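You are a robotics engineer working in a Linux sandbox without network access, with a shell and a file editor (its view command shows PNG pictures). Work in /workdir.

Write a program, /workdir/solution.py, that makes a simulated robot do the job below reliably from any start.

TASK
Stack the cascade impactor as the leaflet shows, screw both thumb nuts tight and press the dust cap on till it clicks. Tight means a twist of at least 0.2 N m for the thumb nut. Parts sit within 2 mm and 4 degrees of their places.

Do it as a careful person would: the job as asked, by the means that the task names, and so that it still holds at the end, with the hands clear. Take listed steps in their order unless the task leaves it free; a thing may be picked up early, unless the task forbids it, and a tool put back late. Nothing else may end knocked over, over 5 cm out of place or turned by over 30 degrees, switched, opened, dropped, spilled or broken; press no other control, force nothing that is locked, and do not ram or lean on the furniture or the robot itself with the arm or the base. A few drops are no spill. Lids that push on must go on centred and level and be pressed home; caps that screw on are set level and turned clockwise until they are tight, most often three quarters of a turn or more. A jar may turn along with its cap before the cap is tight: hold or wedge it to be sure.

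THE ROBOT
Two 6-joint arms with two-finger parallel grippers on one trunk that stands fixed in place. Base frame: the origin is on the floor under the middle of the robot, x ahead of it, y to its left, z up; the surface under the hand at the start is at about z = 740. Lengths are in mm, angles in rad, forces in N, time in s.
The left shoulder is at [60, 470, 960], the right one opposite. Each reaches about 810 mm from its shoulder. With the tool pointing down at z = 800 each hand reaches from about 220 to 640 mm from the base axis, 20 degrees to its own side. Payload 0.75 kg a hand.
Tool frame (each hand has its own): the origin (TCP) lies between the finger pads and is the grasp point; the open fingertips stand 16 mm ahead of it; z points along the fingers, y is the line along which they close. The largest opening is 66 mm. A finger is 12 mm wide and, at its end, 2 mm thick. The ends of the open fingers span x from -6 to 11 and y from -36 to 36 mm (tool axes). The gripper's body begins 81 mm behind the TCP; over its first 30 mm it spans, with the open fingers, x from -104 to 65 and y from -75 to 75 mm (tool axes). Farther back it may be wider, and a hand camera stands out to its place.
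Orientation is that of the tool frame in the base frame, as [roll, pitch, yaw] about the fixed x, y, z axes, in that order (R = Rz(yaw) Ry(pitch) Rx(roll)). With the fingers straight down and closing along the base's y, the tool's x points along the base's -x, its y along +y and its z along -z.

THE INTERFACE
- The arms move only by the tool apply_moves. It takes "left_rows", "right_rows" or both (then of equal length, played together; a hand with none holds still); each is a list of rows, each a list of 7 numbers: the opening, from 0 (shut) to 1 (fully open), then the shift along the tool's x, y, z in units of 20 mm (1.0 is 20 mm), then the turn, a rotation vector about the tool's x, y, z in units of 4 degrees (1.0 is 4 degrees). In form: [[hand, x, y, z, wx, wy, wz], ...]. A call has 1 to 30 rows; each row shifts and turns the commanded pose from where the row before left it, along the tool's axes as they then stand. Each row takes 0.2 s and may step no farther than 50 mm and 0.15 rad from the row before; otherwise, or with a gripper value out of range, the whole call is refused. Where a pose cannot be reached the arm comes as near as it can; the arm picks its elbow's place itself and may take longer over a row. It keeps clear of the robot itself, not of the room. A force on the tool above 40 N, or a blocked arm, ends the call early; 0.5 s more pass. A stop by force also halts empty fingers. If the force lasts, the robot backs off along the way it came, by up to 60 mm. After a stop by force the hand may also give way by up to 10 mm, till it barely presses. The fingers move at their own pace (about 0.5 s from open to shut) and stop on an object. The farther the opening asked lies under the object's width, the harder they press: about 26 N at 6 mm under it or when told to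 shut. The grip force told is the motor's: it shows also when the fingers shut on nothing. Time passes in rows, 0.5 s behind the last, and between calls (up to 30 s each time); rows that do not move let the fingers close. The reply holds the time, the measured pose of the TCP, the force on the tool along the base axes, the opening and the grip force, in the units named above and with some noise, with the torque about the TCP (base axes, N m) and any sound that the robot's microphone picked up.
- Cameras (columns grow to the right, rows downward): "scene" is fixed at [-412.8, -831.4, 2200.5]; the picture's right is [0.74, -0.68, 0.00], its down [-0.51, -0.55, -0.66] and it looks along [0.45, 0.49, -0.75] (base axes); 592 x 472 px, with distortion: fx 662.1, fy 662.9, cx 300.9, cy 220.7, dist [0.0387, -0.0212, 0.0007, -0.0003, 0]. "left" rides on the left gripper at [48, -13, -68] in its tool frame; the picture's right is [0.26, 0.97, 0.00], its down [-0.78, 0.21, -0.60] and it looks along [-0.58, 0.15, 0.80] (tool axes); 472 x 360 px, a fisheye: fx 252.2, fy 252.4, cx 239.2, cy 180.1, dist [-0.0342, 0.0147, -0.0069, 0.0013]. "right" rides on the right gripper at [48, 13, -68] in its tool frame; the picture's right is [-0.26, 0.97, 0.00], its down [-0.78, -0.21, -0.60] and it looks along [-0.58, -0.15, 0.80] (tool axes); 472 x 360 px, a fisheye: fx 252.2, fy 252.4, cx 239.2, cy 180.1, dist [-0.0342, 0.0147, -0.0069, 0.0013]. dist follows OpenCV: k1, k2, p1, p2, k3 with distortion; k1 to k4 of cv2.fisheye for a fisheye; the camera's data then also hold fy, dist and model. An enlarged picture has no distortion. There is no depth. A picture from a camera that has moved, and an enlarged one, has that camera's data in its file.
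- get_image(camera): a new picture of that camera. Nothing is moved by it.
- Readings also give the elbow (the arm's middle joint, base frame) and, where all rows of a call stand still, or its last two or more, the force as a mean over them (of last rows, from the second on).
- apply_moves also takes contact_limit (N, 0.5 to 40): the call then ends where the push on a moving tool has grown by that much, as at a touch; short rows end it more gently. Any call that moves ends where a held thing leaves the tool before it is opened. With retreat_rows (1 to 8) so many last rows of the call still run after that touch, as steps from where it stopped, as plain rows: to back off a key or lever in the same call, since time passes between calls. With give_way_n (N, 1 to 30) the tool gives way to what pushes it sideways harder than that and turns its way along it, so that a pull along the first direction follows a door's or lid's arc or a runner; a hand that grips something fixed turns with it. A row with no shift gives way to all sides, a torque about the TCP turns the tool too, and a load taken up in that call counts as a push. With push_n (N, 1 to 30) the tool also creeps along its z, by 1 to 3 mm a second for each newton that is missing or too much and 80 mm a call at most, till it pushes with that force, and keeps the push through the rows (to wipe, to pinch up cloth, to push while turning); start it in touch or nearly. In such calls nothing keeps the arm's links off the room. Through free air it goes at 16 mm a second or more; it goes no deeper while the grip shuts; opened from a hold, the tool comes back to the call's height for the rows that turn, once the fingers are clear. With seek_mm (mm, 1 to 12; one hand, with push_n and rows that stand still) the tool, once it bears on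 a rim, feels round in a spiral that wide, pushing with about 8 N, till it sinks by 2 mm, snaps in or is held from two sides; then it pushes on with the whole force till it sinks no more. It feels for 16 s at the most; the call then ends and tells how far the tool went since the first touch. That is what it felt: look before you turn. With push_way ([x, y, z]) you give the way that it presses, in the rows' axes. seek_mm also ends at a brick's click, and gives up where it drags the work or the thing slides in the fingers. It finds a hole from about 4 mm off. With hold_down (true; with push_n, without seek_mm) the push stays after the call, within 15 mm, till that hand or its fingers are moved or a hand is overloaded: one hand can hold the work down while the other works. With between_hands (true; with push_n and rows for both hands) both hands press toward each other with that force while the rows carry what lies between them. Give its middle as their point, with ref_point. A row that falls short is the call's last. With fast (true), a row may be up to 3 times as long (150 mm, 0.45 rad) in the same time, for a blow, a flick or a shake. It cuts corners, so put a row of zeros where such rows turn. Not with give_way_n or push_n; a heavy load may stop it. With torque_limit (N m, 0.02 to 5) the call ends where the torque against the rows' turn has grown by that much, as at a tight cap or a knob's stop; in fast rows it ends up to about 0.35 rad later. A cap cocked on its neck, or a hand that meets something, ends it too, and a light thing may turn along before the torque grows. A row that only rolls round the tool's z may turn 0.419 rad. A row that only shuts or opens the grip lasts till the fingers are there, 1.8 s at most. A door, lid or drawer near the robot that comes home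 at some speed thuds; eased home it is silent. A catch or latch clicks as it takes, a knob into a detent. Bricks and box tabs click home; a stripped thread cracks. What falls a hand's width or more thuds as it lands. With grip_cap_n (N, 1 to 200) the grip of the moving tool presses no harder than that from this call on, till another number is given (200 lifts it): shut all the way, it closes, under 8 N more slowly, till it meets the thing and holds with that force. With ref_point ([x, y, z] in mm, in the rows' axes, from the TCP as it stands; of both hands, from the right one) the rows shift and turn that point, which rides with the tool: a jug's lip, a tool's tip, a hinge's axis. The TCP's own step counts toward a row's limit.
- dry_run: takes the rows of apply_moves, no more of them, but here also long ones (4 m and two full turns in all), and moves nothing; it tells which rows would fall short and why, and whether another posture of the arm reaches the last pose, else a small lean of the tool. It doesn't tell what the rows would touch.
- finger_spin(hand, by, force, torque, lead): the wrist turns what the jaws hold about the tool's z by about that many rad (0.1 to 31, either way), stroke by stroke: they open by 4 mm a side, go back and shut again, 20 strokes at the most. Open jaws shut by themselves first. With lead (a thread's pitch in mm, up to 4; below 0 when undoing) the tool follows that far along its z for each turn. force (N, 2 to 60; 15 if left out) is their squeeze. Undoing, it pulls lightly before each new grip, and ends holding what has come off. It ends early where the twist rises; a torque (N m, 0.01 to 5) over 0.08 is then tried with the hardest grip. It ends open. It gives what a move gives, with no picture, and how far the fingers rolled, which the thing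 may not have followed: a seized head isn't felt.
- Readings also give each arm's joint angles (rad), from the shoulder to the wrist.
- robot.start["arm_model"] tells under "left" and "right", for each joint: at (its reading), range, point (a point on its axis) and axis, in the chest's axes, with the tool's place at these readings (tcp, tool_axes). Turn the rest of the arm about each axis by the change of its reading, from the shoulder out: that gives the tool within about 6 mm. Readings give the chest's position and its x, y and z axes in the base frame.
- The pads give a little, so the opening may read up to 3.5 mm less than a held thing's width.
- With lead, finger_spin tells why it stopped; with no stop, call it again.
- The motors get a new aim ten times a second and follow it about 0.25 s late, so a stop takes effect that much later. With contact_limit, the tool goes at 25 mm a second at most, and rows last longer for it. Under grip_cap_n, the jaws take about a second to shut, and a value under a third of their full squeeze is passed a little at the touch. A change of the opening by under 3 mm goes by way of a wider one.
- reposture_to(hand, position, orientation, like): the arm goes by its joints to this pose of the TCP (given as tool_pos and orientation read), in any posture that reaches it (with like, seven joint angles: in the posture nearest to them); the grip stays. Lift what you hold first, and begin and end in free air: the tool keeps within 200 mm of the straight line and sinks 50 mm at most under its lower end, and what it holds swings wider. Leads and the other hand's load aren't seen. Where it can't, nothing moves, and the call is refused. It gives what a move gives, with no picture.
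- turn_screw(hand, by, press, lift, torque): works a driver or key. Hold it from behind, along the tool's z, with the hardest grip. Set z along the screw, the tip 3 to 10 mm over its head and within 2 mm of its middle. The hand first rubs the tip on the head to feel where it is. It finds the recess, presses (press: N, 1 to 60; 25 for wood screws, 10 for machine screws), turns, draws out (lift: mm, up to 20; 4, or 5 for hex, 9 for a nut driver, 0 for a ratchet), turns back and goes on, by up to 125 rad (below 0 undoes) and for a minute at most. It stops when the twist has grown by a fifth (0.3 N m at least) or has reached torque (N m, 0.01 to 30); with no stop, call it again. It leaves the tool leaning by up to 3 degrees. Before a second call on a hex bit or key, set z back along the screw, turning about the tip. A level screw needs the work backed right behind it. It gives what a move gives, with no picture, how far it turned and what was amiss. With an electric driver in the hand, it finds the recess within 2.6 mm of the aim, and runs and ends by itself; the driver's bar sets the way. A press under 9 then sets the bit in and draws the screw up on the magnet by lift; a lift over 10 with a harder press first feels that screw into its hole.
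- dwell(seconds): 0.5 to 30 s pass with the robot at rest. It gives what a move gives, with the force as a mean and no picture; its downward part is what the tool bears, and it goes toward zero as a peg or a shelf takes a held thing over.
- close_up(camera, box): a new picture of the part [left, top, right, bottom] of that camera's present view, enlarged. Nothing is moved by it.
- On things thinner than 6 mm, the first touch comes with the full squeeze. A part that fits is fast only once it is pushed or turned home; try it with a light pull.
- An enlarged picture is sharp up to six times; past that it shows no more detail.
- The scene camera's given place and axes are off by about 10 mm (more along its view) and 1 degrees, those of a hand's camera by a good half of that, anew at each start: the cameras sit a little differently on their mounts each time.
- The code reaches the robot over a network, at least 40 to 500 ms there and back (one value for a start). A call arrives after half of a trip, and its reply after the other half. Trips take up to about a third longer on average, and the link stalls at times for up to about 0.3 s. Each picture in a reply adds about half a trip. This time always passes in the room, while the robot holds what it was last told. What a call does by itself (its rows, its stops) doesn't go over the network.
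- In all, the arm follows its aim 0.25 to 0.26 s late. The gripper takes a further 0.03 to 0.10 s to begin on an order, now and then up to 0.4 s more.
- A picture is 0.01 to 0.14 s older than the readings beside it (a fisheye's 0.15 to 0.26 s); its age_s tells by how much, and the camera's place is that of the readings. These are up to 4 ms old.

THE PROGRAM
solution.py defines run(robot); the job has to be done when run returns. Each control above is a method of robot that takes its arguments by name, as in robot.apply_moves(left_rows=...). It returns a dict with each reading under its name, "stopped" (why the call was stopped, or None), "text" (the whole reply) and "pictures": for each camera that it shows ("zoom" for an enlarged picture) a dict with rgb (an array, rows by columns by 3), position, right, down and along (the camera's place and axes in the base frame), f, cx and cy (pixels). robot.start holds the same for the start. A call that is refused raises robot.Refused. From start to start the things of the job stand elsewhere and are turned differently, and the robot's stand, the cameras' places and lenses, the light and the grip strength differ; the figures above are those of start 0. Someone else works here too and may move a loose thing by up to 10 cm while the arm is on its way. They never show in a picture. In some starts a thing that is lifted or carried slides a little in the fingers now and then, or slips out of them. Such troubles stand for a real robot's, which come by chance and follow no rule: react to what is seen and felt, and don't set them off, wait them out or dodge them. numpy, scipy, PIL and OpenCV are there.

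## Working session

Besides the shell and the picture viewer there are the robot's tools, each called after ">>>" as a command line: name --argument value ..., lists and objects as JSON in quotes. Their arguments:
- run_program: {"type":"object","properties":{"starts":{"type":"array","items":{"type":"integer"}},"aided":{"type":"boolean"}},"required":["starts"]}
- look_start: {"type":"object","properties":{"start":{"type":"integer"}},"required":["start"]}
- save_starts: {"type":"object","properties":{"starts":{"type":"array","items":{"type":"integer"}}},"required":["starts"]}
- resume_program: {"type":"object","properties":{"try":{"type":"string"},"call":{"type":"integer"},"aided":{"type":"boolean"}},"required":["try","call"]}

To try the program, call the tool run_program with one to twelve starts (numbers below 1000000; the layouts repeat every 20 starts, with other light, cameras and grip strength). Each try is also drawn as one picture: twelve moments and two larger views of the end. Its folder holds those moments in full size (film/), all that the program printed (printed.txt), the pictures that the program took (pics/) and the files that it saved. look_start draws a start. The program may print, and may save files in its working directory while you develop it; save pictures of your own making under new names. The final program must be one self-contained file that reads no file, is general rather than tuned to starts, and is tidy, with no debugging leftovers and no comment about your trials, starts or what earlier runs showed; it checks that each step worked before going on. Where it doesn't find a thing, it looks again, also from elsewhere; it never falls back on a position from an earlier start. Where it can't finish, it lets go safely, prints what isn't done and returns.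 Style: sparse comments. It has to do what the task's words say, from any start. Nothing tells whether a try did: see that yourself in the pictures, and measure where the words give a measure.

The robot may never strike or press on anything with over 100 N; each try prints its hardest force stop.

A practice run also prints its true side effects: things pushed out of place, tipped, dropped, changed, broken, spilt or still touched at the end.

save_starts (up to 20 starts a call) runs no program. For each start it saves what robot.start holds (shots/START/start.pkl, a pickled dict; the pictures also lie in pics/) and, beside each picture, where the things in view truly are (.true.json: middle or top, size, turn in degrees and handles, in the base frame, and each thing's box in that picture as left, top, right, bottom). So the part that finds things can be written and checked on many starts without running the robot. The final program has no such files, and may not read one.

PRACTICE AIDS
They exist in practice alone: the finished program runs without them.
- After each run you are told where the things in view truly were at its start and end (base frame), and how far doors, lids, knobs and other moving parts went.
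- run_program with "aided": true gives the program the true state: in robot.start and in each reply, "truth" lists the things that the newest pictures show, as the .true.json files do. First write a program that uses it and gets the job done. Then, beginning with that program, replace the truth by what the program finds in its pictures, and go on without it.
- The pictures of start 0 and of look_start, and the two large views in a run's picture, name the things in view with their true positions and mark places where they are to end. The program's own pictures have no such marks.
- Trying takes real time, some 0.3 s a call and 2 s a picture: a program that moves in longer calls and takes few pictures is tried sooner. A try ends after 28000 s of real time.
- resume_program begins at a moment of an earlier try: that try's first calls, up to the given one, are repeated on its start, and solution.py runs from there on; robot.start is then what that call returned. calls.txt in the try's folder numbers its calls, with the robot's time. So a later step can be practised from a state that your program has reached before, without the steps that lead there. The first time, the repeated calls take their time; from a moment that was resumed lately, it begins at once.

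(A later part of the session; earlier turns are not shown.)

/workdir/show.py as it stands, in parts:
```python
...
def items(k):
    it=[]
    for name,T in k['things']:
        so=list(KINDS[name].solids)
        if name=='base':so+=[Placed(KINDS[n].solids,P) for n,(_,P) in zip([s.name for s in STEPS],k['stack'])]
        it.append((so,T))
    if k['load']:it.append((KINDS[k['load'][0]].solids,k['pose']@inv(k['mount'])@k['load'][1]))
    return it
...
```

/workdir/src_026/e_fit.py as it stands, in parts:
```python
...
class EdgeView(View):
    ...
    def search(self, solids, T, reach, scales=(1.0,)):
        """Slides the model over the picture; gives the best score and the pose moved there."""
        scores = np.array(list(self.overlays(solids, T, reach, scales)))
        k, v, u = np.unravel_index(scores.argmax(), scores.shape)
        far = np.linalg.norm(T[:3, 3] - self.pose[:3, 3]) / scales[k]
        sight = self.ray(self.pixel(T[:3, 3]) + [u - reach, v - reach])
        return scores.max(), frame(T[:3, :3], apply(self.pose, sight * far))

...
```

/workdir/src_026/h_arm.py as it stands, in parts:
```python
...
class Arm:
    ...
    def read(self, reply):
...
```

```bash
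cd /workdir; cat > tmp/ex5.py <<'EOF'
import glob,re,collections
o=collections.defaultdict(list)
for d in sorted(glob.glob('runs/026*')):
    L=open(d+'/out.txt').read().split('\n')
    for a,b in zip(L,L[1:]):
        if ' examine ' in a:
            name=re.search('examine (.*?) \[',a)[1];f=eval(a[a.index('[('):])
            alt=next((m for t,_,m in f if abs(t-f[0][0])>25),0)
            o[name.split()[-1]].append((f[0][2],f"{d[-4:]}:{a.split()[0]}:t{f[0][0]}:{f[0][2]}/{alt}"))
for k,v in o.items():print(k,len(v),[x[1] for x in sorted(v)][:(16 if k!='cap' else 99)][-22:], max(v)[0])
EOF
python tmp/ex5.py; sed -n '/^9[0-9] /,/^126 /p' runs/026_start3010/out.txt | cut -c1-150 | grep -v look
```

```text
nut 32 ['2000:316:t50:0.36/0.36', '2000:303:t41:0.39/0.38', '2000:366:t124:0.43/0.39', '2005:137:t34:0.43/0.37', '2005:182:t6:0.44/0.41', '2005:227:t129:0.44/0.42', '2012:255:t5:0.45/0.43', '2012:209:t10:0.46/0.45', '2000:87:t87:0.5/0.38', '2000:257:t22:0.53/0.38', '2008:192:t89:0.58/0.37', '2000:320:t134:0.6/0.6', '2008:240:t90:0.63/0.4', '2008:144:t91:0.64/0.33', '2016:118:t89:0.65/0.37', '2019:150:t90:0.65/0.41'] 0.85
cap 69 ['2016:335:t55:0.58/0.49', '2016:415:t54:0.59/0.43', '2008:298:t92:0.69/0.5', '2012:436:t90:0.71/0.52', '2012:499:t92:0.71/0.56', '2008:422:t91:0.73/0.53', '2019:382:t90:0.73/0.51', '2019:472:t90:0.73/0.48', '2000:547:t90:0.74/0.51', '2019:427:t91:0.75/0.53', '2000:484:t179:0.79/0.75', '2008:389:t179:0.79/0.75', '2012:333:t1:0.79/0.56', '2012:466:t179:0.79/0.75', '2000:514:t180:0.81/0.8', '2008:332:t1:0.81/0.57', '2012:406:t179:0.81/0.77', '2000:423:t1:0.83/0.57', '2016:284:t1:0.83/0.6', '2000:578:t2:0.84/0.59', '2008:454:t1:0.84/0.58', '2012:531:t1:0.84/0.61'] 0.84
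stage 27 ['2008:567:t176:0.66/0.59', '2005:814:t30:0.67/0.44', '2008:523:t176:0.67/0.63', '2008:608:t176:0.67/0.61', '2016:817:t90:0.67/0.29', '2016:695:t90:0.68/0.32', '2016:786:t179:0.68/0.65', '2019:535:t165:0.68/0.66', '2019:567:t88:0.68/0', '2012:826:t30:0.7/0.44', '2016:660:t157:0.7/0.57', '2000:668:t27:0.71/0.42', '2012:918:t9:0.71/0.43', '3004:347:t0:0.71/0.49', '2005:904:t0:0.73/0.49', '2008:665:t13:0.74/0.49'] 0.78
plate 17 ['2012:703:t165:0.43/0.35', '2012:671:t179:0.63/0.54', '2005:676:t2:0.66/0.52', '3010:390:t2:0.66/0.53', '2005:737:t0:0.68/0.55', '2000:891:t40:0.69/0.5', '2000:922:t0:0.71/0.52', '2012:609:t0:0.71/0.51', '2016:503:t1:0.71/0.54', '2019:742:t11:0.71/0.55', '2019:830:t0:0.71/0.53', '2012:752:t1:0.72/0.52', '3010:293:t0:0.72/0.55', '2016:564:t1:0.73/0.54', '2019:772:t0:0.73/0.55', '3010:261:t12:0.73/0.6'] 0.74
bar 4 ['2008:831:t17:0.48/0', '2000:1085:t0:0.8/0', '3004:575:t0:0.81/0', '2000:1003:t0:0.85/0'] 0.85
cone 14 ['2019:911:t176:0.25/0.25', '2019:1000:t2:0.27/0.24', '2019:924:t52:0.29/0.26', '2005:980:t1:0.67/0.4', '2019:1013:t117:0.67/0.47', '2005:1056:t0:0.69/0.41', '2012:1040:t21:0.7/0.42', '2016:980:t0:0.72/0.43', '2012:1131:t0:0.73/0.38', '2012:1073:t0:0.74/0.42', '2019:1044:t0:0.77/0.39', '2019:939:t0:0.77/0.43', '2016:923:t0:0.78/0.47', '3010:558:t0:0.78/0.41'] 0.78
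90 down [ 0.2 -0.1  0.3 -1.  -0.9 -1.3] [ 0.3 -0.4 -0.3]
90 centred [ 0.1 -0.4] [ 0.2 -0.1  0.3]
93 load [0.47, 0.57, 0.4] [-2.3  0.3 -0.1  0.2  7.5 -0.5] 53.8
93 seat [0.7 1.1 2. ] [ 7.4 -0.1]
96 load [0.44, 0.67, 0.38] [ 1.8  0.8 -0.1  0.4 -8.1 -0.7] 48.3
98 load [0.64, 0.63, 0.66] [-0.1  0.1  0.  -0.1 -0.2  0.2] 48.3
100 load [0.66, 0.66, 0.64] [ 0.1 -0.1 -0.2  0.2  0.2 -0.4] 48.3
100 sight 0.52 176 [-0.   0.5 -0.3 -0.  -0.  -0. ]
100 sight 0.73 265 [-0.2  0.5  0.1 -0.  -0.  -0. ]
100 sight 0.74 486 [ 0.1  0.1 -0.2  0.1 -0.  -2.7]
100 sight 0.77 190 [ 0.1  0.1 -0.1  0.   0.  -2. ]
101 above [-0.2  0.1  7.7  2.3  1.2  1.5] [-3.   6.8  0.3]
102 down [ 0.6 -0.9  0.6  0.6 -5.6 -0.2] [ 0.2 -1.3 -1.1]
103 centred [ 0.3 -0.4] [ 0.4 -0.6  0.6]
106 load [0.48, 0.55, 0.49] [-2.2 -0.6  2.3 -0.1  8.4  0.2] 53.8
106 seat [2.8 3.  1.4] [ 8. -1.]
109 load [0.42, 0.64, 0.38] [ 2.1  0.9 -1.2  0.2 -8.6 -0.3] 48.3
111 load [0.64, 0.64, 0.61] [-0.1  0.   0.1 -0.1 -0.4  0.1] 48.3
114 load [0.64, 0.64, 0.61] [ 0.  -0.1 -0.1  0.1 -0.1 -0.2] 48.3
114 sight 0.64 49 [-0.1 -0.5 -0.1  0.  -0.  -0. ]
114 sight 0.71 279 [ 0.8 -0.6 -0.  -0.   0.  -0. ]
114 sight 0.73 496 [-0.1  0.  -0.2 -0.  -0.  -1.4]
114 sight 0.8 187 [-0.1  0.1 -0.1 -0.   0.  -0.6]
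117 above [-0.1 -0.   7.5  1.1  0.1  1.4] [ 0.5 -0.9 -0.6]
118 down [ 0.1 -0.4  1.2  2.3  0.1  0.2] [-3.   6.   0.8]
118 centred [-0.9  0.6] [ 0.4 -0.4  1.2]
121 load [0.47, 0.61, 0.48] [ 0.6  0.7  0.1  0.1 10.5 -0.2] 53.8
121 seat [ 0.6 -0.3  0.8] [10.4 -0.9]
124 load [0.48, 0.64, 0.6] [ -0.2   1.    0.6  -0.  -11.6   0. ] 48.5
124 SETBACK the blue stage does not sit in its place
128 load [0.58, 0.59, 0.58] [-0.4 -0.  -0.2 -0.  -1.3  0. ] 48.3
164 review [('red stage', 3), ('blue stage', 8), ('yellow stage', 4), ('green stage', 4), ('yoke bar', 7), ('dust cap', 3), ('base', 0), ('inlet cone'
164 found [('base', True, 12, array([462.4, -76.6, -90.5]))]
165 == blue stage right [5.4 1.2 3.5] [36.5 -0.5 57.   0.   1.1]
174 at grip [ 0.3  0.6  1.2  5.6 -0.9 -1.8]
177 load [0.68, 0.67, 0.6] [ 0.1 -0.1 -0.6 -0.   0.2  0.1] 48.5
179 load [0.64, 0.62, 0.57] [-0.   0.1  0.1 -0.1  0.   0.1] 48.5
181 load [0.68, 0.68, 0.59] [ 0.1 -0.  -0.3  0.1  0.2 -0.1] 48.5
181 sight 0.62 83 [-0.4 -0.2 -0.3  0.  -0.   0. ]
181 sight 0.71 272 [-0.1 -0.5 -0.1  0.   0.  -0. ]
181 sight 0.74 445 [-0.   0.  -0.2 -0.  -0.   0.1]
181 sight 0.83 133 [-0.1  0.  -0.  -0.1 -0.   0.5]
182 above [ 0.1  0.4  7.4 -0.7  2.2  4.8] [ 0.7  1.  -0.5]
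183 down [ 0.4  0.1  0.3 -3.2 -2.2  5.3] [ 1.1  3.3 -0.4]
183 centred [0.  0.5] [0.4 0.1 0.3]
186 load [0.56, 0.55, 0.33] [ 0.5  1.1 -0.1 -0.2  0.1  0.3] 53.4
186 seat [-0.4 -0.2 -0.2] [-0.2 -0.1]
190 == collection plate left [6.5 0.6 5. ] [-1.8 -6.1 57.   0.   1.5]
196 at grip [-0.4  0.5  0.1  2.   1.9  1.2]
199 load [0.58, 0.58, 0.6] [-0.3  0.9  0.2  0.1 -0.  -0.2] 48.6
201 load [0.6, 0.61, 0.53] [ 0.1  0.  -0.1  0.  -0.  -0.1] 48.6
203 load [0.59, 0.34, 0.58] [-0.  -0.1  0.   0.1  0.  -0.1] 48.6
203 sight 0.59 168 [ 0.1 -0.3 -0.3  0.  -0.  -0. ]
203 sight 0.74 230 [ 0.4 -0.4  0.1  0.   0.  -0. ]
203 sight 0.74 451 [-0.1  0.1 -0.3  0.  -0.  -2.3]
203 sight 0.84 155 [ 0.   0.1 -0.2 -0.   0.  -1.6]
204 above [ 0.1  0.1  7.9 -0.8 -1.  -3.9] [-0.8  0.  -0.1]
205 down [-0.2 -0.5  0.5 -2.3  1.2 -4.4] [ 1.2 -2.6  0.2]
205 centred [-0.4  0.5] [-0.2 -0.5  0.5]
208 load [0.28, 0.6, 0.52] [-0.1 -1.4  2.4 -0.9 10.8  1.8] 53.6
208 seat [2.8 1.9 0.5] [10.3 -2.8]
211 load [0.5, 0.34, 0.65] [  1.3   0.9  -1.3   0.  -10.8  -0. ] 48.6
213 DROP collection plate [454.9 -77.7 846.5]
213 SETBACK left arm: injected drop
246 review [('red stage', 5), ('yellow stage', 6), ('green stage', 4), ('yoke bar', 6), ('dust cap', 3), ('base', 0), ('inlet cone', 3), ('collection 
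246 found [('base', True, 11, array([462.2, -75.9, -90.6])), ('collection plate', True, 10, array([392.4, -73.3,   0. ]))]
261 examine collection plate [392.7 -69.8 754.5] [(12, 178, 0.73), (12, 178, 0.73), (7, -179, 0.64), (157, 4, 0.6), (164, 10, 0.59), (8, 125, 0.58), (
261 TRUE ('collection plate', 12, [391.0, -71.0, 752.0], -3.0) thought True 12 [393.2 -69.8 751.9] 0.0 views 4 cpu 14
261 stray 98.63211738838932
262 == collection plate right [1.5 0.6 0.1] [358.3  40.   18.6   0.    9.5]
268 at grip [-0.2  0.  -0.3 -0.8 -0.9  2.4]
271 load [0.74, 0.74, 0.73] [-0.3 -0.1 -0.1  0.2 -0.6 -0.1] 49.0
273 load [0.75, 0.75, 0.74] [ 0.2  0.  -0.1  0.1  0.2 -0. ] 49.0
293 examine collection plate [400.3  60.4 750.2] [(0, -103, 0.72), (11, -40, 0.57), (9, 73, 0.56), (11, -10, 0.55), (174, -56, 0.55), (10, 139, 0.55),
293 TRUE ('collection plate', 0, [399.0, 59.0, 748.0], 0.0) thought True 0 [400.3  60.4 748. ] -0.0 views 4 cpu 14
295 == collection plate right [5.3 0.7 4.1] [16.7 -0.7 52.   0.   0.2]
301 at grip [-0.  -0.2 -0.2 -1.9  2.9 -1.6]
304 load [0.66, 0.66, 0.55] [-0.2 -0.1 -0.1  0.  -0.1 -0.1] 49.0
306 load [0.67, 0.67, 0.54] [ 0.1  0.  -0.  -0.  -0.   0. ] 49.0
308 load [0.7, 0.7, 0.63] [-0.1 -0.1  0.2  0.   0.  -0. ] 49.0
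308 sight 0.63 43 [-0.2 -1.  -0.1  0.  -0.  -0. ]
308 sight 0.76 201 [ 0.2 -1.1 -0.1  0.  -0.   0. ]
308 sight 0.77 434 [ 0.1 -0.3 -0.3 -0.   0.  -0.7]
308 sight 0.71 133 [ 0.1 -0.1 -0.2 -0.1 -0.  -0. ]
309 above [ 0.   0.3  7.  -3.3 -1.3 -2.3] [ 0.5  0.3 -2.2]
310 down [ 0.3  0.3  0.2 -1.6 -1.5  1.8] [0.4 1.2 0.3]
310 centred [-0.  1.] [ 0.3 -0.1  0.2]
313 load [0.72, 0.71, 0.53] [ 0.7  0.4 -0.2  0.1  0.2 -0.1] 53.9
313 seat [ 0.3  0.  -0.2] [-0.1  0.1]
315 == green stage right [5.3 0.6 3.6] [298.9  -0.8  52.    0.    3.4]
320 at grip [ 0.4  0.5  0.4  3.1 -2.2 -1.4]
323 load [0.73, 0.73, 0.49] [-0.1 -0.1 -0.6 -0.   0.3  0.1] 48.6
325 load [0.41, 0.73, 0.73] [ 0.1 -0.   1.  -0.1 -4.4  0.1] 48.6
327 load [0.74, 0.74, 0.57] [ 0.2  0.  -0.3 -0.   0.1  0. ] 48.6
327 sight 0.44 33 [-0.3  0.  -0.2 -0.  -0.   0. ]
327 sight 0.71 224 [-0.  -0.2 -0.1  0.  -0.   0. ]
327 sight 0.72 386 [ 0.2  0.1 -0.2 -0.   0.  -2. ]
327 sight 0.69 111 [ 0.1  0.1 -0.1 -0.  -0.  -1.5]
328 above [ 0.2 -0.2  7.3 -3.   1.  -2.2] [ 0.  -1.1 -1.5]
329 down [-0.1  0.4 -0.3 -1.7 -0.1  2. ] [-0.3  0.  -0.8]
329 centred [0.1 0.3] [-0.1  0.4 -0.3]
332 load [0.7, 0.7, 0.52] [ 0.2  0.1  0.1 -0.  -0.1  0. ] 53.8
332 seat [-0.4 -0.1 -0.1] [-0. -0.]
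336 == collection plate left [6.7 0.4 5. ] [62.  -5.7 57.   0.   4.7]
342 at grip [-0.6  0.2  0.4 -3.2  1.1  2.8]
344 SETBACK left arm: stopped in row 9 (left hand): the held thing left the tool; the commanded pose is now the measured one
377 review [('red stage', 4), ('yellow stage', 5), ('yoke bar', 5), ('dust cap', 3), ('base', 0), ('inlet cone', 4), ('collection plate', 0), ('collec
377 found [('base', True, 11, array([461.9, -76. , -90.8])), ('collection plate', True, 9, array([455. , 257.2,   0. ]))]
390 examine collection plate [455.  257.  749.7] [(2, 139, 0.66), (7, -164, 0.56), (9, 156, 0.53), (175, -3, 0.53), (175, 31, 0.53), (176, -43, 0.52),
390 TRUE ('collection plate', 0, [454.0, 255.0, 748.0], 0.0) thought True 0 [455. 257. 748.] -0.0 views 4 cpu 12
390 stray 346.26576196427305
391 == collection plate left [6.8 0.5 5. ] [399.4  -5.8  57.    0.    3.3]
397 at grip [-0.3 -0.2 -0.1 -0.8 -0.4  1.6]
400 load [0.59, 0.6, 0.59] [-0.3  1.  -0.2 -0.3 -0.6  0.5] 48.3
402 load [0.5, 0.52, 0.5] [ 0.2  0.  -0.1  0.  -0.1 -0.1] 48.3
404 load [0.52, 0.31, 0.52] [-0.   0.   0.  -0.2  0.   0.3] 48.3
404 sight 0.6 182 [ 0.4 -0.  -0.1 -0.   0.  -0. ]
404 sight 0.78 243 [ 0.3  0.3 -0.  -0.  -0.  -0. ]
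404 sight 0.75 333 [ 0.3 -0.3 -0.1 -0.   0.  -2. ]
404 sight 0.74 79 [ 0.1 -0.  -0.1 -0.1 -0.  -0.3]
407 above [ 0.3 -0.4  7.3 -0.1  2.5  6. ] [ 1.1 -4.  -1.4]
408 down [ 0.1 -0.6  2.1 -2.5 -2.3 -0.4] [-0.9  0.9 -0.3]
408 centred [-0.2 -0.3] [ 0.1 -0.6  2.1]
411 load [0.24, 0.52, 0.48] [ 1.6 -0.4 -0.4 -0.1 11.4  0.2] 54.2
411 seat [ 2.2 -2.   0.8] [11.1 -1.2]
414 load [0.5, 0.28, 0.6] [ -0.6   0.9   2.6  -0.5 -11.2   0.9] 48.3
416 load [0.56, 0.56, 0.47] [ 0.2  0.1 -0.3 -0.  -0.1  0. ] 48.3
418 load [0.61, 0.51, 0.33] [-0.2 -0.1  0.4 -0.   0.1  0. ] 48.3
418 sight 0.58 169 [ 0.  -1.4 -0.4  0.  -0.  -0. ]
418 sight 0.81 260 [ 0.3 -1.5 -0.3 -0.   0.  -0. ]
418 sight 0.75 331 [ 0.3  0.1 -0.2 -0.   0.  -2.3]
418 sight 0.76 63 [ 0.1  0.2 -0.1 -0.1 -0.  -2. ]
422 above [-0.1  0.3  7.6  5.7 -0.  -2.3] [-2.5  5.9 -0.5]
423 down [ 0.4 -0.9  0.4 -4.2  1.5  1.7] [ 2.6 -5.2 -1.4]
425 centred [-0.2  1.7] [ 0.2 -0.7  0.2]
428 load [0.56, 0.5, 0.55] [ 0.1 -0.6  0.7  0.1  0.1 -0.2] 54.2
428 seat [ 1.7 -0.  -0.4] [-0.  -0.1]
430 == yellow stage left [7.1 0.5 4.6] [82.  -0.8 57.   0.   9.2]
436 at grip [ 0.2  0.4 -0.5 -2.9 -6.5 -1.6]
439 load [0.66, 0.66, 0.67] [-0.6  1.  -0.5 -0.4 -1.4  0.7] 49.0
441 load [0.62, 0.63, 0.64] [-0.5  0.1  0.  -0.2 -1.7  0.2] 49.0
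443 load [0.57, 0.56, 0.61] [ 0.8  0.1 -0.  -0.2  2.3  0.3] 49.0
443 sight 0.43 150 [-0.  -1.5 -0.1  0.  -0.  -0. ]
443 sight 0.85 262 [-0.3 -1.2 -0.1 -0.  -0.   0. ]
443 sight 0.71 270 [ 0.1 -0.1  0.  -0.1 -0.  -2.8]
443 sight 0.81 68 [-0.   0.1  0.1 -0.1 -0.  -1.2]
447 above [ 0.3 -0.4  6.5 -0.3  0.5 -3.7] [ 1.  -5.1 -1.3]
448 down [-0.1  0.2  0.3  3.7 -3.2 -3. ] [-1.2  3.1 -0.9]
448 centred [0.3 1.3] [-0.1 -0.5  0.3]
451 load [0.5, 0.54, 0.51] [ 0.5  0.   0.3 -0.  -1.5 -0.1] 54.2
451 seat [ 0.7 -0.1  0.4] [-1.6 -0.2]
455 == collection plate right [7.  1.5 3.9] [ 7.3 -0.5 57.   0.   5.8]
464 at grip [ 0.6  0.7  1.3  3.3 -3.6 -2.8]
467 load [0.62, 0.62, 0.56] [-0.2 -0.2 -0.1 -0.1 -0.2  0.1] 49.0
470 load [0.56, 0.57, 0.59] [-0.5  0.1  0.8  0.1 -1.9 -0.2] 48.8
472 load [0.59, 0.54, 0.59] [ 0.2  0.2 -0.4  0.1 -0.  -0.2] 48.8
472 sight 0.59 77 [-0.2 -0.7 -0.3  0.  -0.   0. ]
472 sight 0.72 202 [-0.  -0.8 -0.3  0.  -0.   0. ]
472 sight 0.62 162 [-0.2  0.4 -0.1 -0.   0.  -0.3]
472 sight 0.85 55 [ 0.1  0.2 -0.1  0.   0.  -2.6]
474 above [ 0.2 -0.5  8.1  1.5 -2.3 -5. ] [ 0.4 -1.   0.4]
475 down [-0.8  0.4  0.8 -1.2 -4.8  2.5] [-0.2 -0.6  0.9]
475 centred [0.1 1. ] [-0.8  0.   0.8]
478 load [0.55, 0.72, 0.5] [ 0.3 -0.4  0.8  0.1  0.1 -0.1] 54.2
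478 seat [-0.3 -0.  -0.4] [-0. -0.]
480 == red stage right [4.3 0.6 3. ] [322.2  -0.4  57.    0.    1.1]
486 at grip [-0.4 -0.6 -0.2 -2.7  0.3 -2. ]
489 load [0.68, 0.67, 0.62] [-0.1 -0.2 -0.3  0.2  0.4 -0.3] 48.2
491 load [0.68, 0.67, 0.58] [-0.1 -0.   0.4 -0.1 -0.4  0.2] 48.2
493 load [0.63, 0.63, 0.57] [ 0.1  0.  -0.1 -0.   0.   0.1] 48.2
493 sight 0.45 79 [-0.2  0.3 -0.1 -0.  -0.   0. ]
493 sight 0.76 264 [-0.   0.2 -0.1  0.   0.  -0. ]
493 sight 0.65 153 [-0.1  0.2 -0.3 -0.   0.  -0.4]
493 sight 0.86 51 [ 0.1  0.1 -0.3  0.   0.  -2.7]
495 above [ 0.3 -0.2  7.3  4.4  0.5 -4.9] [ 0.6  1.6 -1.1]
496 down [-0.2  0.1  0.1 -2.2 -3.2  1.7] [-0.5 -1.2  1.6]
496 centred [ 0.1 -0.1] [-0.2  0.1  0.1]
499 load [0.51, 0.5, 0.43] [-0.1  0.1 -0.2 -0.   0.3  0.1] 54.2
499 seat [-0.1 -0.5  0.1] [ 0.2 -0. ]
503 == inlet cone left [5.5 1.2 3.7] [ 15.5 -10.3  57.    0.    0.3]
510 at grip [ 0.1  0.1 -0.2 -4.1  0.9  1.6]
512 SETBACK left arm: stopped in row 10 (left hand): the held thing left the tool; the commanded pose is now the measured one
545 review [('yoke bar', 7), ('dust cap', 3), ('base', 0), ('inlet cone', 0), ('thumb nut', 7), ('thumb nut', 3)] lost ['base', 'inlet cone']
545 found [('base', True, 12, array([461.4, -75.7, -91.2])), ('inlet cone', True, 10, array([574.2, 140.4,  -0. ]))]
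558 examine inlet cone [574.7 140.  750.2] [(0, 169, 0.78), (0, 129, 0.78), (0, 164, 0.78), (0, 143, 0.78), (0, 142, 0.78), (0, 122, 0.78), (0, 99, 0.
558 TRUE ('inlet cone', 0, [573.0, 138.0, 768.0], 0.0) thought True 0 [574.7 140.  767.5] 0.0 views 4 cpu 11
558 stray 284.0101688562437
559 == inlet cone left [6.8 1.7 3.7] [358.7 -11.2  57.    0.    3.6]
565 at grip [-0.   0.1 -0.6  4.8  1.4 -0.3]
568 load [0.68, 0.68, 0.61] [-0.4  0.8 -0.1 -0.1  0.6  0.2] 48.5
571 load [0.7, 0.7, 0.59] [ 0.   0.  -0.1 -0.  -0.   0.1] 48.5
573 load [0.67, 0.67, 0.6] [ 0.3  0.  -0.2 -0.   0.2  0. ] 48.5
573 sight 0.48 174 [-0.4 -0.5 -0.6  0.  -0.   0. ]
573 sight 0.76 251 [-0.4 -0.2 -0.2 -0.   0.   0. ]
573 sight 0.72 97 [-0.3 -0.1 -0.1  0.  -0.  -0.6]
573 sight 0.65 98 [-0.1  0.   0.  -0.   0.   0. ]
579 above [ 0.4 -0.1  7.4  0.2  1.1  1.6] [-0.3  1.2 -1.2]
580 down [-0.3 -0.5  0.3  2.8  0.8 -6.3] [-0.6  4.8 -0.7]
580 centred [0.3 0.2] [-0.3 -0.5  0.3]
583 load [0.65, 0.64, 0.61] [ 1.2 -0.4  1.  -0.1  1.2  0.2] 54.4
583 seat [ 1.6 -0.8  0.3] [ 0.9 -0.4]
587 == yoke bar right [4.9 0.4 3.8] [133.1  89.2  24.    0.    1. ]
595 at grip [-0.3  0.3  0.4  1.4  0.7  2.5]
598 load [0.88, 0.88, 0.87] [ 0.1 -0.2 -0.   0.9  0.  -0.6] 25.4
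600 load [0.85, 0.85, 0.74] [ 0.2  0.1 -0.3 -0.2  0.2  0.3] 25.4
602 load [0.83, 0.84, 0.7] [ 0.3  0.2 -0.5 -0.5  0.1  0.3] 25.4
< truncated lines 213-596 >
... 0.1  0.2  0.4  0.1 -0.4  0.6]
1197 turned [-0.1  0.1  2.9] [  7. -13.   1.]
1198 turned [-3.3 -2.6 -0.1] [ 17. -24.   2.]
1199 turned [ 0.5 -0.2 -0.4] [-8. -5.  0.]
1200 turned [-1.7 -0.6  0.4] [ -4. -12.   0.]
1201 turned [1.4 0.7 1.1] [-12.  -9.   3.]
1202 turned [-3.  -2.5  0. ] [ 3. -9.  0.]
1205 load [0.83, 0.82, 0.83] [ 0.4  0.4  0.3 -0.9  0.5  0. ] 36.5
1205 nut [-0.6 -0.1  0.7] [-1.  -0.8 -6.3] [-0.4 -0.2  1.5  0.1 -1.4 -0.2]
1208 turned [-3.1 -3.   0.5] [ -1. -16.  -2.]
1209 turned [ 0.6  0.8 -0.4] [-1. -5.  7.]
1210 turned [-3.5 -2.4 -0.2] [  7. -30.   3.]
1211 turned [-3.6 -2.7  0.1] [  4. -22.   4.]
1212 turned [-3.1 -3.3 -0.8] [ -2. -21.  -1.]
1213 turned [1.9 1.4 1.8] [-30.   3.   5.]
1216 load [0.84, 0.84, 0.84] [ 0.5  0.5  0.8 -1.   0.9 -0. ] 36.3
1216 nut [-0.7  0.  -0. ] [-1.4 -1.  -7. ] [-0.2 -0.1  0.8  0.1 -0.7 -0.1]
1219 turned [1.3 0.6 2. ] [-10.   2.   0.]
1220 turned [1.9 1.9 1.3] [-1. -4.  8.]
1221 turned [0.5 0.3 2. ] [-5.  0. 31.]
1224 load [0.81, 0.83, 0.83] [ 0.6  0.3  0.1 -0.6  0.8  0. ] 35.5
1224 nut [-0.6 -0.2 -0.1] [-1.3 -1.2 -7.1] [-0.1 -0.   0.4  0.  -0.3 -0.1]
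1226 strain [ 0.1 -0.8  0.5] 35.5
1227 strain [ 0.5 -0.3  0.6] 35.5
1229 strain [-0.   0.2  0.6] 25.8
1230 strain [-0.3 -0.1  0.6] 25.6
1231 strain [-0.2 -0.   0.6] 25.4
1232 strain [-0.2  0.   0.6] 25.4
1233 strain [0.1 0.2 0.6] 25.4
1234 strain [-0.2  0.1  0.7] 25.4
1234 wring [ 1.  0. 16.  6. 15. 26. 34. 44.]
1237 load [0.8, 0.82, 0.77] [ 0.6  0.4 -0.  -0.9  0.9 -0. ] 35.5
1237 nut [-0.7 -0.2 -0.1] [-1.4 -1.2 -7.1] [-0.  -0.   0.2  0.  -0.2 -0. ]
1241 strain [ 0.7 -0.6  0.8] 35.5
1242 strain [ 0.2 -0.8  1. ] 35.5
1244 strain [ 0.1 -0.   0.8] 25.9
1245 strain [-0.4 -0.3  0.9] 25.8
1246 strain [ 0.1 -0.   1. ] 25.4
1247 strain [-0.4 -0.2  1. ] 25.4
1248 strain [-0.2 -0.1  0.9] 25.4
1249 strain [-0.3 -0.   1. ] 25.4
1249 wring [-1.  3. 11.  7.  9. 20. 31. 43.]
1262 sight 0.74 735 [-0.7  0.1 -0.  -0.  -0.  -2.9]
1262 sight 0.72 793 [-0.3  0.1  0.1  0.   0.  -1.9]
1262 sight 0.75 606 [-0.1 -0.3 -0.1 -0.1  0.  -1.5]
1262 sight 0.77 259 [ 0.3  0.3  0.  -0.   0.  -0. ]
1262 sight 0.85 248 [ 0.3  0.5  0.2 -0.   0.  -0. ]
1262 sight 0.83 186 [ 0.5  0.6  0.3 -0.   0.1 -0. ]
1262 sight 0.83 257 [ 0.5  0.5  0.2 -0.   0.  -0. ]
1262 sight 0.84 237 [ 0.5  0.7  0.4 -0.   0.  -0. ]
1262 sight 0.83 186 [ 0.6  0.8  0.3 -0.1  0.  -0. ]
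1262 sight 0.83 262 [ 0.6  0.9  0.2 -0.   0.  -0. ]
1262 sight 0.84 249 [ 0.6  1.   0.3 -0.1  0.  -0. ]
1262 sight 0.84 184 [ 0.7  1.1  0.2 -0.1  0.1 -0. ]
1262 sight 0.85 259 [ 0.7  1.1  0.1 -0.   0.  -0. ]
1262 sight 0.79 246 [ 0.7  1.3  0.2 -0.1  0.   0. ]
1262 sight 0.81 184 [ 0.8  1.4  0.  -0.1  0.1  0. ]
1262 sight 0.84 263 [ 0.6  1.3  0.1 -0.   0.   0. ]
1262 sight 0.77 256 [ 0.7  1.5  0.2 -0.1  0.   0. ]
1262 sight 0.77 187 [ 0.8  1.5  0.2 -0.1  0.   0. ]
1262 sight 0.84 262 [ 0.5  1.2  0.  -0.  -0.   0. ]
1262 sight 0.76 251 [ 0.6  1.2  0.3 -0.   0.   0. ]
1262 sight 0.79 186 [ 0.7  1.3  0.1 -0.   0.   0. ]
1262 sight 0.8 269 [ 0.3  0.9  0.  -0.  -0.   0. ]
1262 sight 0.78 257 [ 0.4  1.   0.2 -0.   0.   0. ]
1262 sight 0.75 196 [ 0.5  1.   0.2 -0.   0.   0. ]
1262 sight 0.71 339 [ 0.1  0.5  0.   0.  -0.   0. ]
1262 sight 0.74 357 [ 0.2  0.8  0.3 -0.1  0.   0. ]
1262 sight 0.77 258 [ 0.4  0.9  0.3 -0.1  0.1 -0. ]
1262 bow [0.6 0.8] [0.7 1. ] [0.8 1.4] [0.9 1.7] [0.9 1.8] [0.8 1.6] [0.5 1.3] [0.5 1.1]
1262 draw collection plate left [-5.3 75. ]
1265 sight 0.69 292 [ 0.7  1.5  0.  -0.   0.   0. ]
1272 drawn [2.1 1.  0. ] 49.0
1286 sight 0.75 617 [ 0.1 -0.6 -0.2 -0.   0.  -5.1]
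1286 sight 0.73 747 [-0.2 -0.6 -0.   0.1 -0.2 -5.6]
1286 sight 0.73 795 [-0.1 -0.2  0.1  0.  -0.3 -4.8]
1286 sight 0.84 185 [ 0.7  0.2  0.1  0.   0.  -0. ]
1286 sight 0.79 264 [ 0.8 -0.1 -0.1 -0.   0.  -0. ]
1286 sight 0.79 254 [ 0.7  0.2 -0.1 -0.   0.  -0. ]
1286 sight 0.88 180 [ 0.7  0.3  0.  -0.   0.   0. ]
1286 sight 0.82 263 [ 0.8  0.2 -0.  -0.   0.  -0. ]
1286 sight 0.8 231 [ 0.7  0.5  0.  -0.1  0.  -0. ]
1286 sight 0.87 183 [ 0.9  0.6  0.1 -0.   0.   0. ]
1286 sight 0.84 268 [ 0.9  0.7  0.1 -0.   0.   0. ]
1286 sight 0.81 251 [ 0.8  1.   0.1 -0.1  0.  -0. ]
1286 sight 0.84 183 [ 1.   0.7 -0.2 -0.   0.  -0. ]
1286 sight 0.88 264 [ 0.9  0.9 -0.1 -0.  -0.   0. ]
1286 sight 0.77 249 [ 0.8  1.2 -0.  -0.1  0.   0. ]
1286 sight 0.74 188 [ 0.9  1.  -0.3 -0.   0.  -0. ]
1286 sight 0.85 273 [ 0.8  1.  -0.2 -0.  -0.  -0. ]
1286 sight 0.77 257 [ 0.9  1.3 -0.  -0.1  0.   0. ]
1286 sight 0.76 187 [ 0.8  0.8 -0.2 -0.   0.   0. ]
1286 sight 0.84 270 [ 0.7  0.8 -0.2  0.  -0.   0. ]
1286 sight 0.77 255 [ 0.7  1.1 -0.  -0.  -0.   0. ]
1286 sight 0.72 191 [ 0.6  0.7  0.  -0.   0.   0. ]
1286 sight 0.81 279 [ 0.5  0.3 -0.1  0.  -0.1  0. ]
1286 sight 0.76 263 [ 0.5  0.7 -0.  -0.  -0.   0. ]
1286 sight 0.76 254 [ 0.6  0.7  0.2 -0.   0.  -0. ]
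1286 sight 0.71 338 [ 0.5  0.   0.   0.1 -0.1  0. ]
1286 sight 0.73 357 [ 0.4  0.6  0.2 -0.1 -0.1  0. ]
1286 bow [0.8 0.4] [0.8 0.7] [0.9 1.2] [1.  1.4] [1.  1.5] [0.9 1.4] [0.6 1. ] [0.5 0.8]
1286 draw collection plate left [-5. 75.]
1291 sight 0.67 289 [ 0.6  1.6  0.1 -0.   0.  -0. ]
1300 drawn [1.9 1.1 0.1] 49.0
1314 sight 0.76 611 [ 0.2 -0.3 -0.2 -0.   0.1 -3.9]
1314 sight 0.73 739 [-0.4 -0.   0.3 -0.1  0.  -4.9]
1314 sight 0.72 794 [-0.2 -0.1  0.2 -0.2 -0.  -4.3]
1314 sight 0.85 185 [ 0.8  0.5 -0.  -0.   0.  -0. ]
1314 sight 0.78 255 [ 0.5  0.5  0.1 -0.  -0.  -0. ]
1314 sight 0.85 249 [ 0.5  0.5  0.2 -0.   0.  -0. ]
1314 sight 0.83 186 [ 0.8  0.7 -0.  -0.   0.   0. ]
1314 sight 0.82 253 [ 0.5  0.8  0.2 -0.  -0.  -0. ]
1314 sight 0.84 229 [ 0.7  0.7  0.3 -0.   0.   0. ]
1314 sight 0.85 184 [ 1.1  0.9  0.  -0.   0.   0. ]
1314 sight 0.83 259 [ 0.7  1.2  0.4 -0.  -0.   0. ]
1314 sight 0.83 242 [ 0.8  1.1  0.4 -0.  -0.   0. ]
1314 sight 0.84 184 [ 1.1  1.1 -0.2 -0.   0.  -0. ]
1314 sight 0.85 254 [ 0.7  1.5  0.1 -0.  -0.  -0. ]
1314 sight 0.8 245 [ 0.9  1.4  0.2 -0.   0.  -0. ]
1314 sight 0.77 188 [ 1.   1.  -0.3 -0.   0.  -0. ]
1314 sight 0.83 265 [ 0.7  1.5  0.  -0.  -0.  -0. ]
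1314 sight 0.8 253 [ 0.9  1.5  0.2 -0.  -0.  -0. ]
1314 sight 0.76 187 [ 0.9  1.1 -0.2 -0.   0.  -0. ]
1314 sight 0.82 260 [ 0.6  1.4  0.  -0.  -0.1  0. ]
1314 sight 0.79 251 [0.7 1.4 0.2 0.  0.  0. ]
1314 sight 0.72 197 [ 0.7  0.6 -0.1 -0.   0.  -0. ]
1314 sight 0.8 264 [ 0.3  1.1  0.1  0.  -0.1  0. ]
1314 sight 0.79 252 [ 0.5  0.9  0.3  0.  -0.   0. ]
1314 sight 0.74 259 [ 0.8  0.5  0.4 -0.   0.   0. ]
1314 sight 0.72 338 [ 0.5  0.4  0.4  0.1 -0.1  0. ]
1314 sight 0.74 358 [ 0.4  0.7  0.4 -0.  -0.1 -0. ]
1314 bow [0.7 0.6] [0.8 0.9] [0.9 1.2] [1.  1.5] [1.  1.6] [0.9 1.5] [0.7 1. ] [0.5 0.8]
1314 draw collection plate left [-5.2 75. ]
1319 sight 0.67 292 [ 0.7  1.5  0.1 -0.   0.  -0. ]
1326 drawn [ 1.8  0.7 -0.1] 49.1
1332 == dust cap right [3.3 0.3 1.4] [287.   29.5  12.    0.    2.6]
1340 at grip [-0.1  0.1  1.  -0.4 -3.9 -0.5]
1343 load [0.73, 0.74, 0.72] [ 0.2 -0.2 -0.7  0.5 -0.9 -0.1] 18.6
1346 load [0.73, 0.69, 0.73] [-0.   0.1 -0.  -0.7 -0.7  0.1] 18.6
1348 load [0.72, 0.72, 0.69] [ 0.   0.  -0.  -0.6  0.   0.1] 18.4
1348 sight 0.79 179 [ 0.6  0.8  0.1 -0.   0.   0. ]
1348 sight 0.75 166 [ 0.5  0.9  0.2 -0.  -0.   0. ]
1350 DROP dust cap [470.9 -95.5 976.4]
1350 SETBACK right arm: injected drop
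1382 review [('dust cap', 0), ('base', 0)] lost ['dust cap', 'base']
1382 found [('dust cap', True, 8, array([526.8, -99.9,  -0. ])), ('base', True, 11, array([457.6, -74.7, -90.4]))]
1394 examine dust cap [611.7 404.5 727.7] [(103, 90, 0.28), (103, 90, 0.27), (57, 90, 0.22), (79, 90, 0.22), (103, 90, 0.22), (78, 90, 0.22), (77, 177
1394 TRUE ('dust cap', 180, [525.0, -101.0, 748.0], 0.0) thought False 0 [634.  408.  747.5] 0.0 views 4 cpu 9
1408 examine dust cap [561.3 537.6 789.8] [(79, 32, 0.11), (74, -97, 0.1), (58, -113, 0.1), (130, 67, 0.09), (132, 94, 0.09), (106, 67, 0.09), (99, -7
1408 TRUE ('dust cap', 180, [525.0, -101.0, 748.0], 0.0) thought False 0 [588.  560.  747.5] 0.0 views 4 cpu 8
1424 examine dust cap [455.7 -74.8 913.2] [(10, -18, 0.5), (2, -67, 0.42), (17, -132, 0.41), (52, -62, 0.38), (22, -122, 0.38), (2, 70, 0.37), (13, -1
1424 TRUE ('dust cap', 180, [525.0, -101.0, 748.0], 0.0) thought False 0 [457.6 -74.7 747.5] 0.0 views 4 cpu 12
1438 examine dust cap [610.9 404.3 727.2] [(103, 90, 0.28), (103, 90, 0.27), (103, 90, 0.24), (57, 90, 0.24), (78, 91, 0.22), (79, 91, 0.22), (81, 91,
1438 TRUE ('dust cap', 180, [525.0, -101.0, 748.0], 0.0) thought False 0 [634.  408.  747.5] 0.0 views 4 cpu 11
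1452 examine dust cap [565.6 539.1 775.1] [(90, 11, 0.11), (64, -95, 0.1), (115, 85, 0.09), (75, -95, 0.08), (104, 73, 0.07), (75, -90, 0.07), (108, 9
1452 TRUE ('dust cap', 180, [525.0, -101.0, 748.0], 0.0) thought False 0 [588.  560.  747.5] 0.0 views 4 cpu 10
1452 SETBACK the dust cap is not in sight
1485 review [('dust cap', 0), ('base', 0)] lost ['dust cap', 'base']
1485 found [('dust cap', True, 8, array([526.9, -99.4,   0. ])), ('base', True, 12, array([457.6, -74.6, -90.4]))]
1497 examine dust cap [610.7 404.3 727.5] [(103, 90, 0.28), (103, 90, 0.28), (60, 87, 0.24), (103, 90, 0.22), (57, 90, 0.22), (79, 90, 0.21), (79, 91,
1497 TRUE ('dust cap', 180, [525.0, -101.0, 748.0], 0.0) thought False 0 [634.  408.  747.5] 0.0 views 4 cpu 10
1510 examine dust cap [656.8 521.9 762.7] [(139, -180, 0.31), (40, -5, 0.3), (141, 176, 0.28), (153, -168, 0.28), (38, -2, 0.27), (49, 0, 0.27), (48, 
1510 TRUE ('dust cap', 180, [525.0, -101.0, 748.0], 0.0) thought False 0 [642.  516.  747.5] 0.0 views 4 cpu 10
1526 examine dust cap [457.  -76.4 913.9] [(5, 75, 0.53), (25, -49, 0.47), (17, -138, 0.45), (12, -36, 0.45), (51, -67, 0.39), (24, -118, 0.38), (49, 
1526 TRUE ('dust cap', 180, [525.0, -101.0, 748.0], 0.0) thought False 0 [457.6 -74.6 747.5] 0.0 views 4 cpu 12
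1540 examine dust cap [611.7 404.3 727.3] [(103, 90, 0.28), (103, 88, 0.27), (103, 91, 0.23), (57, 90, 0.22), (79, 91, 0.22), (79, 90, 0.21), (78, 177
1540 TRUE ('dust cap', 180, [525.0, -101.0, 748.0], 0.0) thought False 0 [634.  408.  747.5] 0.0 views 4 cpu 10
1553 examine dust cap [678.2 494.1 749.5] [(39, 2, 0.37), (39, 0, 0.35), (133, -180, 0.34), (133, -180, 0.34), (133, -180, 0.33), (134, 179, 0.31), (3
1553 TRUE ('dust cap', 180, [525.0, -101.0, 748.0], 0.0) thought False 0 [642.  516.  747.5] 0.0 views 4 cpu 9
1553 SETBACK the dust cap is not in sight
1585 review [('dust cap', 0), ('base', 0)] lost ['dust cap', 'base']
1585 found [('dust cap', True, 5, array([527.2, -99. ,   0. ])), ('base', True, 11, array([457.8, -74.7, -90.4]))]
1597 examine dust cap [622.7 466.5 776.3] [(141, -179, 0.2), (35, -90, 0.19), (143, 178, 0.19), (143, -179, 0.19), (63, 137, 0.16), (62, 134, 0.15), (
1597 TRUE ('dust cap', 180, [525.0, -101.0, 748.0], 0.0) thought False 0 [638.  474.  747.5] 0.0 views 4 cpu 10
1610 examine dust cap [611.5 404.2 727.1] [(103, 90, 0.28), (104, 90, 0.27), (57, 90, 0.24), (103, 90, 0.23), (79, 90, 0.22), (78, 91, 0.21), (76, 177
1610 TRUE ('dust cap', 180, [525.0, -101.0, 748.0], 0.0) thought False 0 [634.  408.  747.5] 0.0 views 4 cpu 9
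1625 examine dust cap [456.3 -74.9 913.3] [(8, -20, 0.48), (19, -52, 0.46), (21, -123, 0.43), (158, 52, 0.43), (156, 55, 0.43), (28, -115, 0.4), (40, 
1625 TRUE ('dust cap', 180, [525.0, -101.0, 748.0], 0.0) thought False 0 [457.8 -74.7 747.5] 0.0 views 4 cpu 11
1639 examine dust cap [663.3 441.4 755.5] [(141, 179, 0.39), (141, 179, 0.39), (141, 179, 0.39), (141, 179, 0.35), (141, 180, 0.35), (144, 173, 0.34),
1639 TRUE ('dust cap', 180, [525.0, -101.0, 748.0], 0.0) thought False 0 [638.  474.  747.5] 0.0 views 4 cpu 9
1652 examine dust cap [614.2 404.2 727.3] [(103, 90, 0.27), (103, 90, 0.25), (58, 90, 0.24), (103, 91, 0.23), (81, 90, 0.23), (80, 90, 0.21), (87, -17
1652 TRUE ('dust cap', 180, [525.0, -101.0, 748.0], 0.0) thought False 0 [634.  408.  747.5] 0.0 views 4 cpu 9
1652 SETBACK the dust cap is not in sight
1684 review [('dust cap', 0), ('base', 0)] lost ['dust cap', 'base']
1684 found [('dust cap', True, 8, array([527.2, -99.7,   0. ])), ('base', True, 11, array([457.7, -74.9, -90.4]))]
1696 examine dust cap [615.4 403.9 727.3] [(105, 90, 0.27), (105, 90, 0.27), (81, 91, 0.24), (81, 91, 0.24), (57, 89, 0.24), (104, 91, 0.22), (80, 90,
1696 TRUE ('dust cap', 180, [525.0, -101.0, 748.0], 0.0) thought False 0 [636.  408.  747.5] 0.0 views 4 cpu 12
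1709 examine dust cap [618.2 540.6 779.2] [(147, -180, 0.25), (146, 176, 0.2), (84, -33, 0.14), (122, 175, 0.14), (121, 179, 0.13), (83, -34, 0.13), (
1709 TRUE ('dust cap', 180, [525.0, -101.0, 748.0], 0.0) thought False 0 [588.  560.  747.5] 0.0 views 4 cpu 11
1725 examine dust cap [456.4 -76.2 914. ] [(7, 39, 0.53), (12, -42, 0.52), (11, -40, 0.52), (9, -33, 0.51), (18, -129, 0.42), (150, 63, 0.42), (32, -1
1725 TRUE ('dust cap', 180, [525.0, -101.0, 748.0], 0.0) thought False 0 [457.7 -74.9 747.5] 0.0 views 4 cpu 15
1739 examine dust cap [615.7 403.9 727.1] [(105, 91, 0.28), (105, 90, 0.28), (57, 90, 0.24), (105, 89, 0.22), (79, 91, 0.21), (79, 91, 0.21), (79, 90,
1739 TRUE ('dust cap', 180, [525.0, -101.0, 748.0], 0.0) thought False 0 [636.  408.  747.5] 0.0 views 4 cpu 11
1752 examine dust cap [614.8 536.4 772. ] [(147, 174, 0.21), (147, 174, 0.21), (145, 179, 0.21), (147, 171, 0.14), (84, -33, 0.13), (107, 177, 0.1), (
1752 TRUE ('dust cap', 180, [525.0, -101.0, 748.0], 0.0) thought False 0 [588.  560.  747.5] 0.0 views 4 cpu 10
1752 SETBACK the dust cap is not in sight
1785 review [('dust cap', 0), ('base', 0)] lost ['dust cap', 'base']
1785 found [('dust cap', True, 8, array([526.9, -99.7,  -0. ])), ('base', True, 12, array([457.5, -74.8, -90.4]))]
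1797 examine dust cap [613.9 403.8 727.1] [(105, 90, 0.27), (105, 90, 0.26), (136, 90, 0.23), (57, 90, 0.23), (79, 91, 0.22), (79, 90, 0.21), (78, 90,
1797 TRUE ('dust cap', 180, [525.0, -101.0, 748.0], 0.0) thought False 0 [634.  408.  747.5] 0.0 views 4 cpu 9
1810 examine dust cap [639.8 469.1 774.3] [(142, 179, 0.29), (140, -180, 0.22), (140, 177, 0.21), (145, 91, 0.2), (149, 105, 0.17), (142, 78, 0.16), (
1810 TRUE ('dust cap', 180, [525.0, -101.0, 748.0], 0.0) thought False 0 [638.  478.  747.5] 0.0 views 4 cpu 9
1826 examine dust cap [456.3 -76.1 913.7] [(8, 21, 0.51), (28, -114, 0.43), (21, -122, 0.42), (20, -117, 0.39), (15, -19, 0.37), (51, -67, 0.37), (24,
1826 TRUE ('dust cap', 180, [525.0, -101.0, 748.0], 0.0) thought False 0 [457.5 -74.8 747.5] 0.0 views 4 cpu 12
1840 examine dust cap [664.8 407.8 733.8] [(82, 90, 0.3), (82, 90, 0.27), (82, 91, 0.26), (80, 90, 0.25), (81, 91, 0.25), (93, 180, 0.24), (106, 90, 0
1840 TRUE ('dust cap', 180, [525.0, -101.0, 748.0], 0.0) thought False 0 [634.  408.  747.5] 0.0 views 4 cpu 11
1853 examine dust cap [664.6 443.4 754.2] [(141, 179, 0.39), (141, 179, 0.35), (141, 179, 0.35), (140, 179, 0.32), (39, 0, 0.32), (39, -1, 0.32), (39,
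1853 TRUE ('dust cap', 180, [525.0, -101.0, 748.0], 0.0) thought False 0 [638.  478.  747.5] 0.0 views 4 cpu 11
1853 SETBACK the dust cap is not in sight/workdir/tmp/ex5.py:7: SyntaxWarning: invalid escape sequence '\['
  name=re.search('examine (.*?) \[',a)[1];f=eval(a[a.index('[('):])
```

```bash
cd /workdir; cat > tmp/bw.py <<'EOF'
import glob,re,sys,numpy as np
for d in sorted(x for a in sys.argv[1:] for x in glob.glob(f'runs/{a}*')):
    o=[];bad=0
    for l in open(d+'/out.txt'):
        w=l.split()
        v=[np.array(x.split(),float) for x in re.findall(r'\[([-0-9. e+]*)\]',l)]
        if w[1]=='bow':o.append(f'{w[0]}:B{max(np.linalg.norm(x) for x in v):.1f}')
        if w[1]=='draw':o.append(f'{"L" if "left" in l else "R"}{v[0][1]:.0f}')
        if w[1]=='drawn':o.append(str(v[0][:2]))
        if w[1]=='screw':o.append('|screw|')
        if w[1]=='seat' and abs(v[1]).max()>3:bad+=1
    print(d[5:],'tilted',bad,*o)
EOF
python tmp/bw.py 025_start?? 026_start3 | grep -v "tilted 0$" | cut -c1-420
```

```text
025_start11 tilted 0 419:B2.0 L75 [ 0.7 -0.1] 440:B1.1 |screw| 671:B1.1 |screw| 889:B1.3 L75 [0.6 0.6] 909:B1.0 956:B1.2 L75 [0.  0.3] 975:B1.1
025_start13 tilted 0 367:B0.6 |screw| 579:B1.3 587:B1.2 |screw| 824:B2.6 L75 [-0.1 -2.9] 848:B2.6 L75 [ 0.3 -2.2] 871:B2.3 L75 [ 0.3 -1.9] 947:B2.0 R75 [ 1. -1.] 968:B1.3 R75 [ 1.6 -1.1] 988:B1.0
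025_start14 tilted 0 466:B1.3 R66 [ 0.5 -0.3] 487:B2.4 L75 [-0.2  0.4] 509:B1.4 L75 [0.7 0.4] |screw| 704:B1.7 L75 [ 0.4 -0.5] 729:B1.4 L75 [ 0.4 -0.4] 750:B1.3 L75 [1.1 0. ] |screw| 992:B1.2 1037:B1.3 L75 [1.3 0.9] 1060:B1.3 L75 [0.5 0.5] 1083:B1.3 L75 [0.6 0.3]
025_start16 tilted 0 527:B1.5 R75 [0.3 0.4] 550:B0.7 |screw| 742:B0.8 |screw| 956:B0.8 1004:B0.7
025_start23 tilted 0 470:B2.4 L75 [-0.1 -0.8] 490:B1.0 |screw| 702:B0.8 |screw| 902:B0.9 944:B0.9
025_start28 tilted 0 315:B1.6 L75 [0.3 0.4] 336:B0.7 |screw| 566:B2.3 L75 [ 0.3 -1.7] 586:B2.1 L75 [-0.3 -0.8] 608:B1.6 L75 [ 0.3 -0.9] |screw| 839:B1.5 L75 [0.6 0.1] 859:B1.4 L75 [0.8 0.3] 879:B1.2 L75 [0.8 0.2] 940:B1.4 L75 [ 0.5 -0.2] 957:B1.6 L75 [-0.5 -0.2] 976:B1.3 L75 [ 1.  -0.4]
025_start29 tilted 0 364:B1.6 L75 [1.7 1. ] 384:B1.7 L75 [ 0.9 -0.7] 406:B1.5 |screw| 619:B1.5 L75 [ 0.5 -0.2] 640:B1.5 L75 [ 0.2 -1.3] 661:B1.2 L75 [ 0.8 -0.7] |screw| 882:B0.7 926:B1.2 932:B1.2 938:B1.1
025_start32 tilted 1 334:B1.2 |screw| 543:B1.4 549:B1.2 L75 [-0.3 -0.7] 570:B1.0 |screw| 851:B1.1 896:B1.5 L75 [-0.2  0.2] 915:B1.3 L75 [0.4 0.4] 935:B1.0
025_start37 tilted 0 375:B1.2 L75 [ 0.1 -0.4] 394:B0.7 |screw| 597:B0.8 |screw| 895:B1.9 L75 [1.6 1.3] 915:B1.2 L75 [1.3 0.4] 937:B1.1 985:B0.9
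026_start3004 tilted 2
026_start3010 tilted 5 629:B1.5 L75 [-0.4 -0.4] 652:B1.5 L75 [-0.2 -0.3] 677:B1.1 |screw| 952:B1.8 L75 [2.3 0.9] 976:B1.8 L75 [2.6 1.2] 1002:B1.9 L75 [1.9 0.8] |screw| |screw| 1262:B2.0 L75 [2.1 1. ] 1286:B1.8 L75 [1.9 1.1] 1314:B1.9 L75 [1.8 0.7]
```

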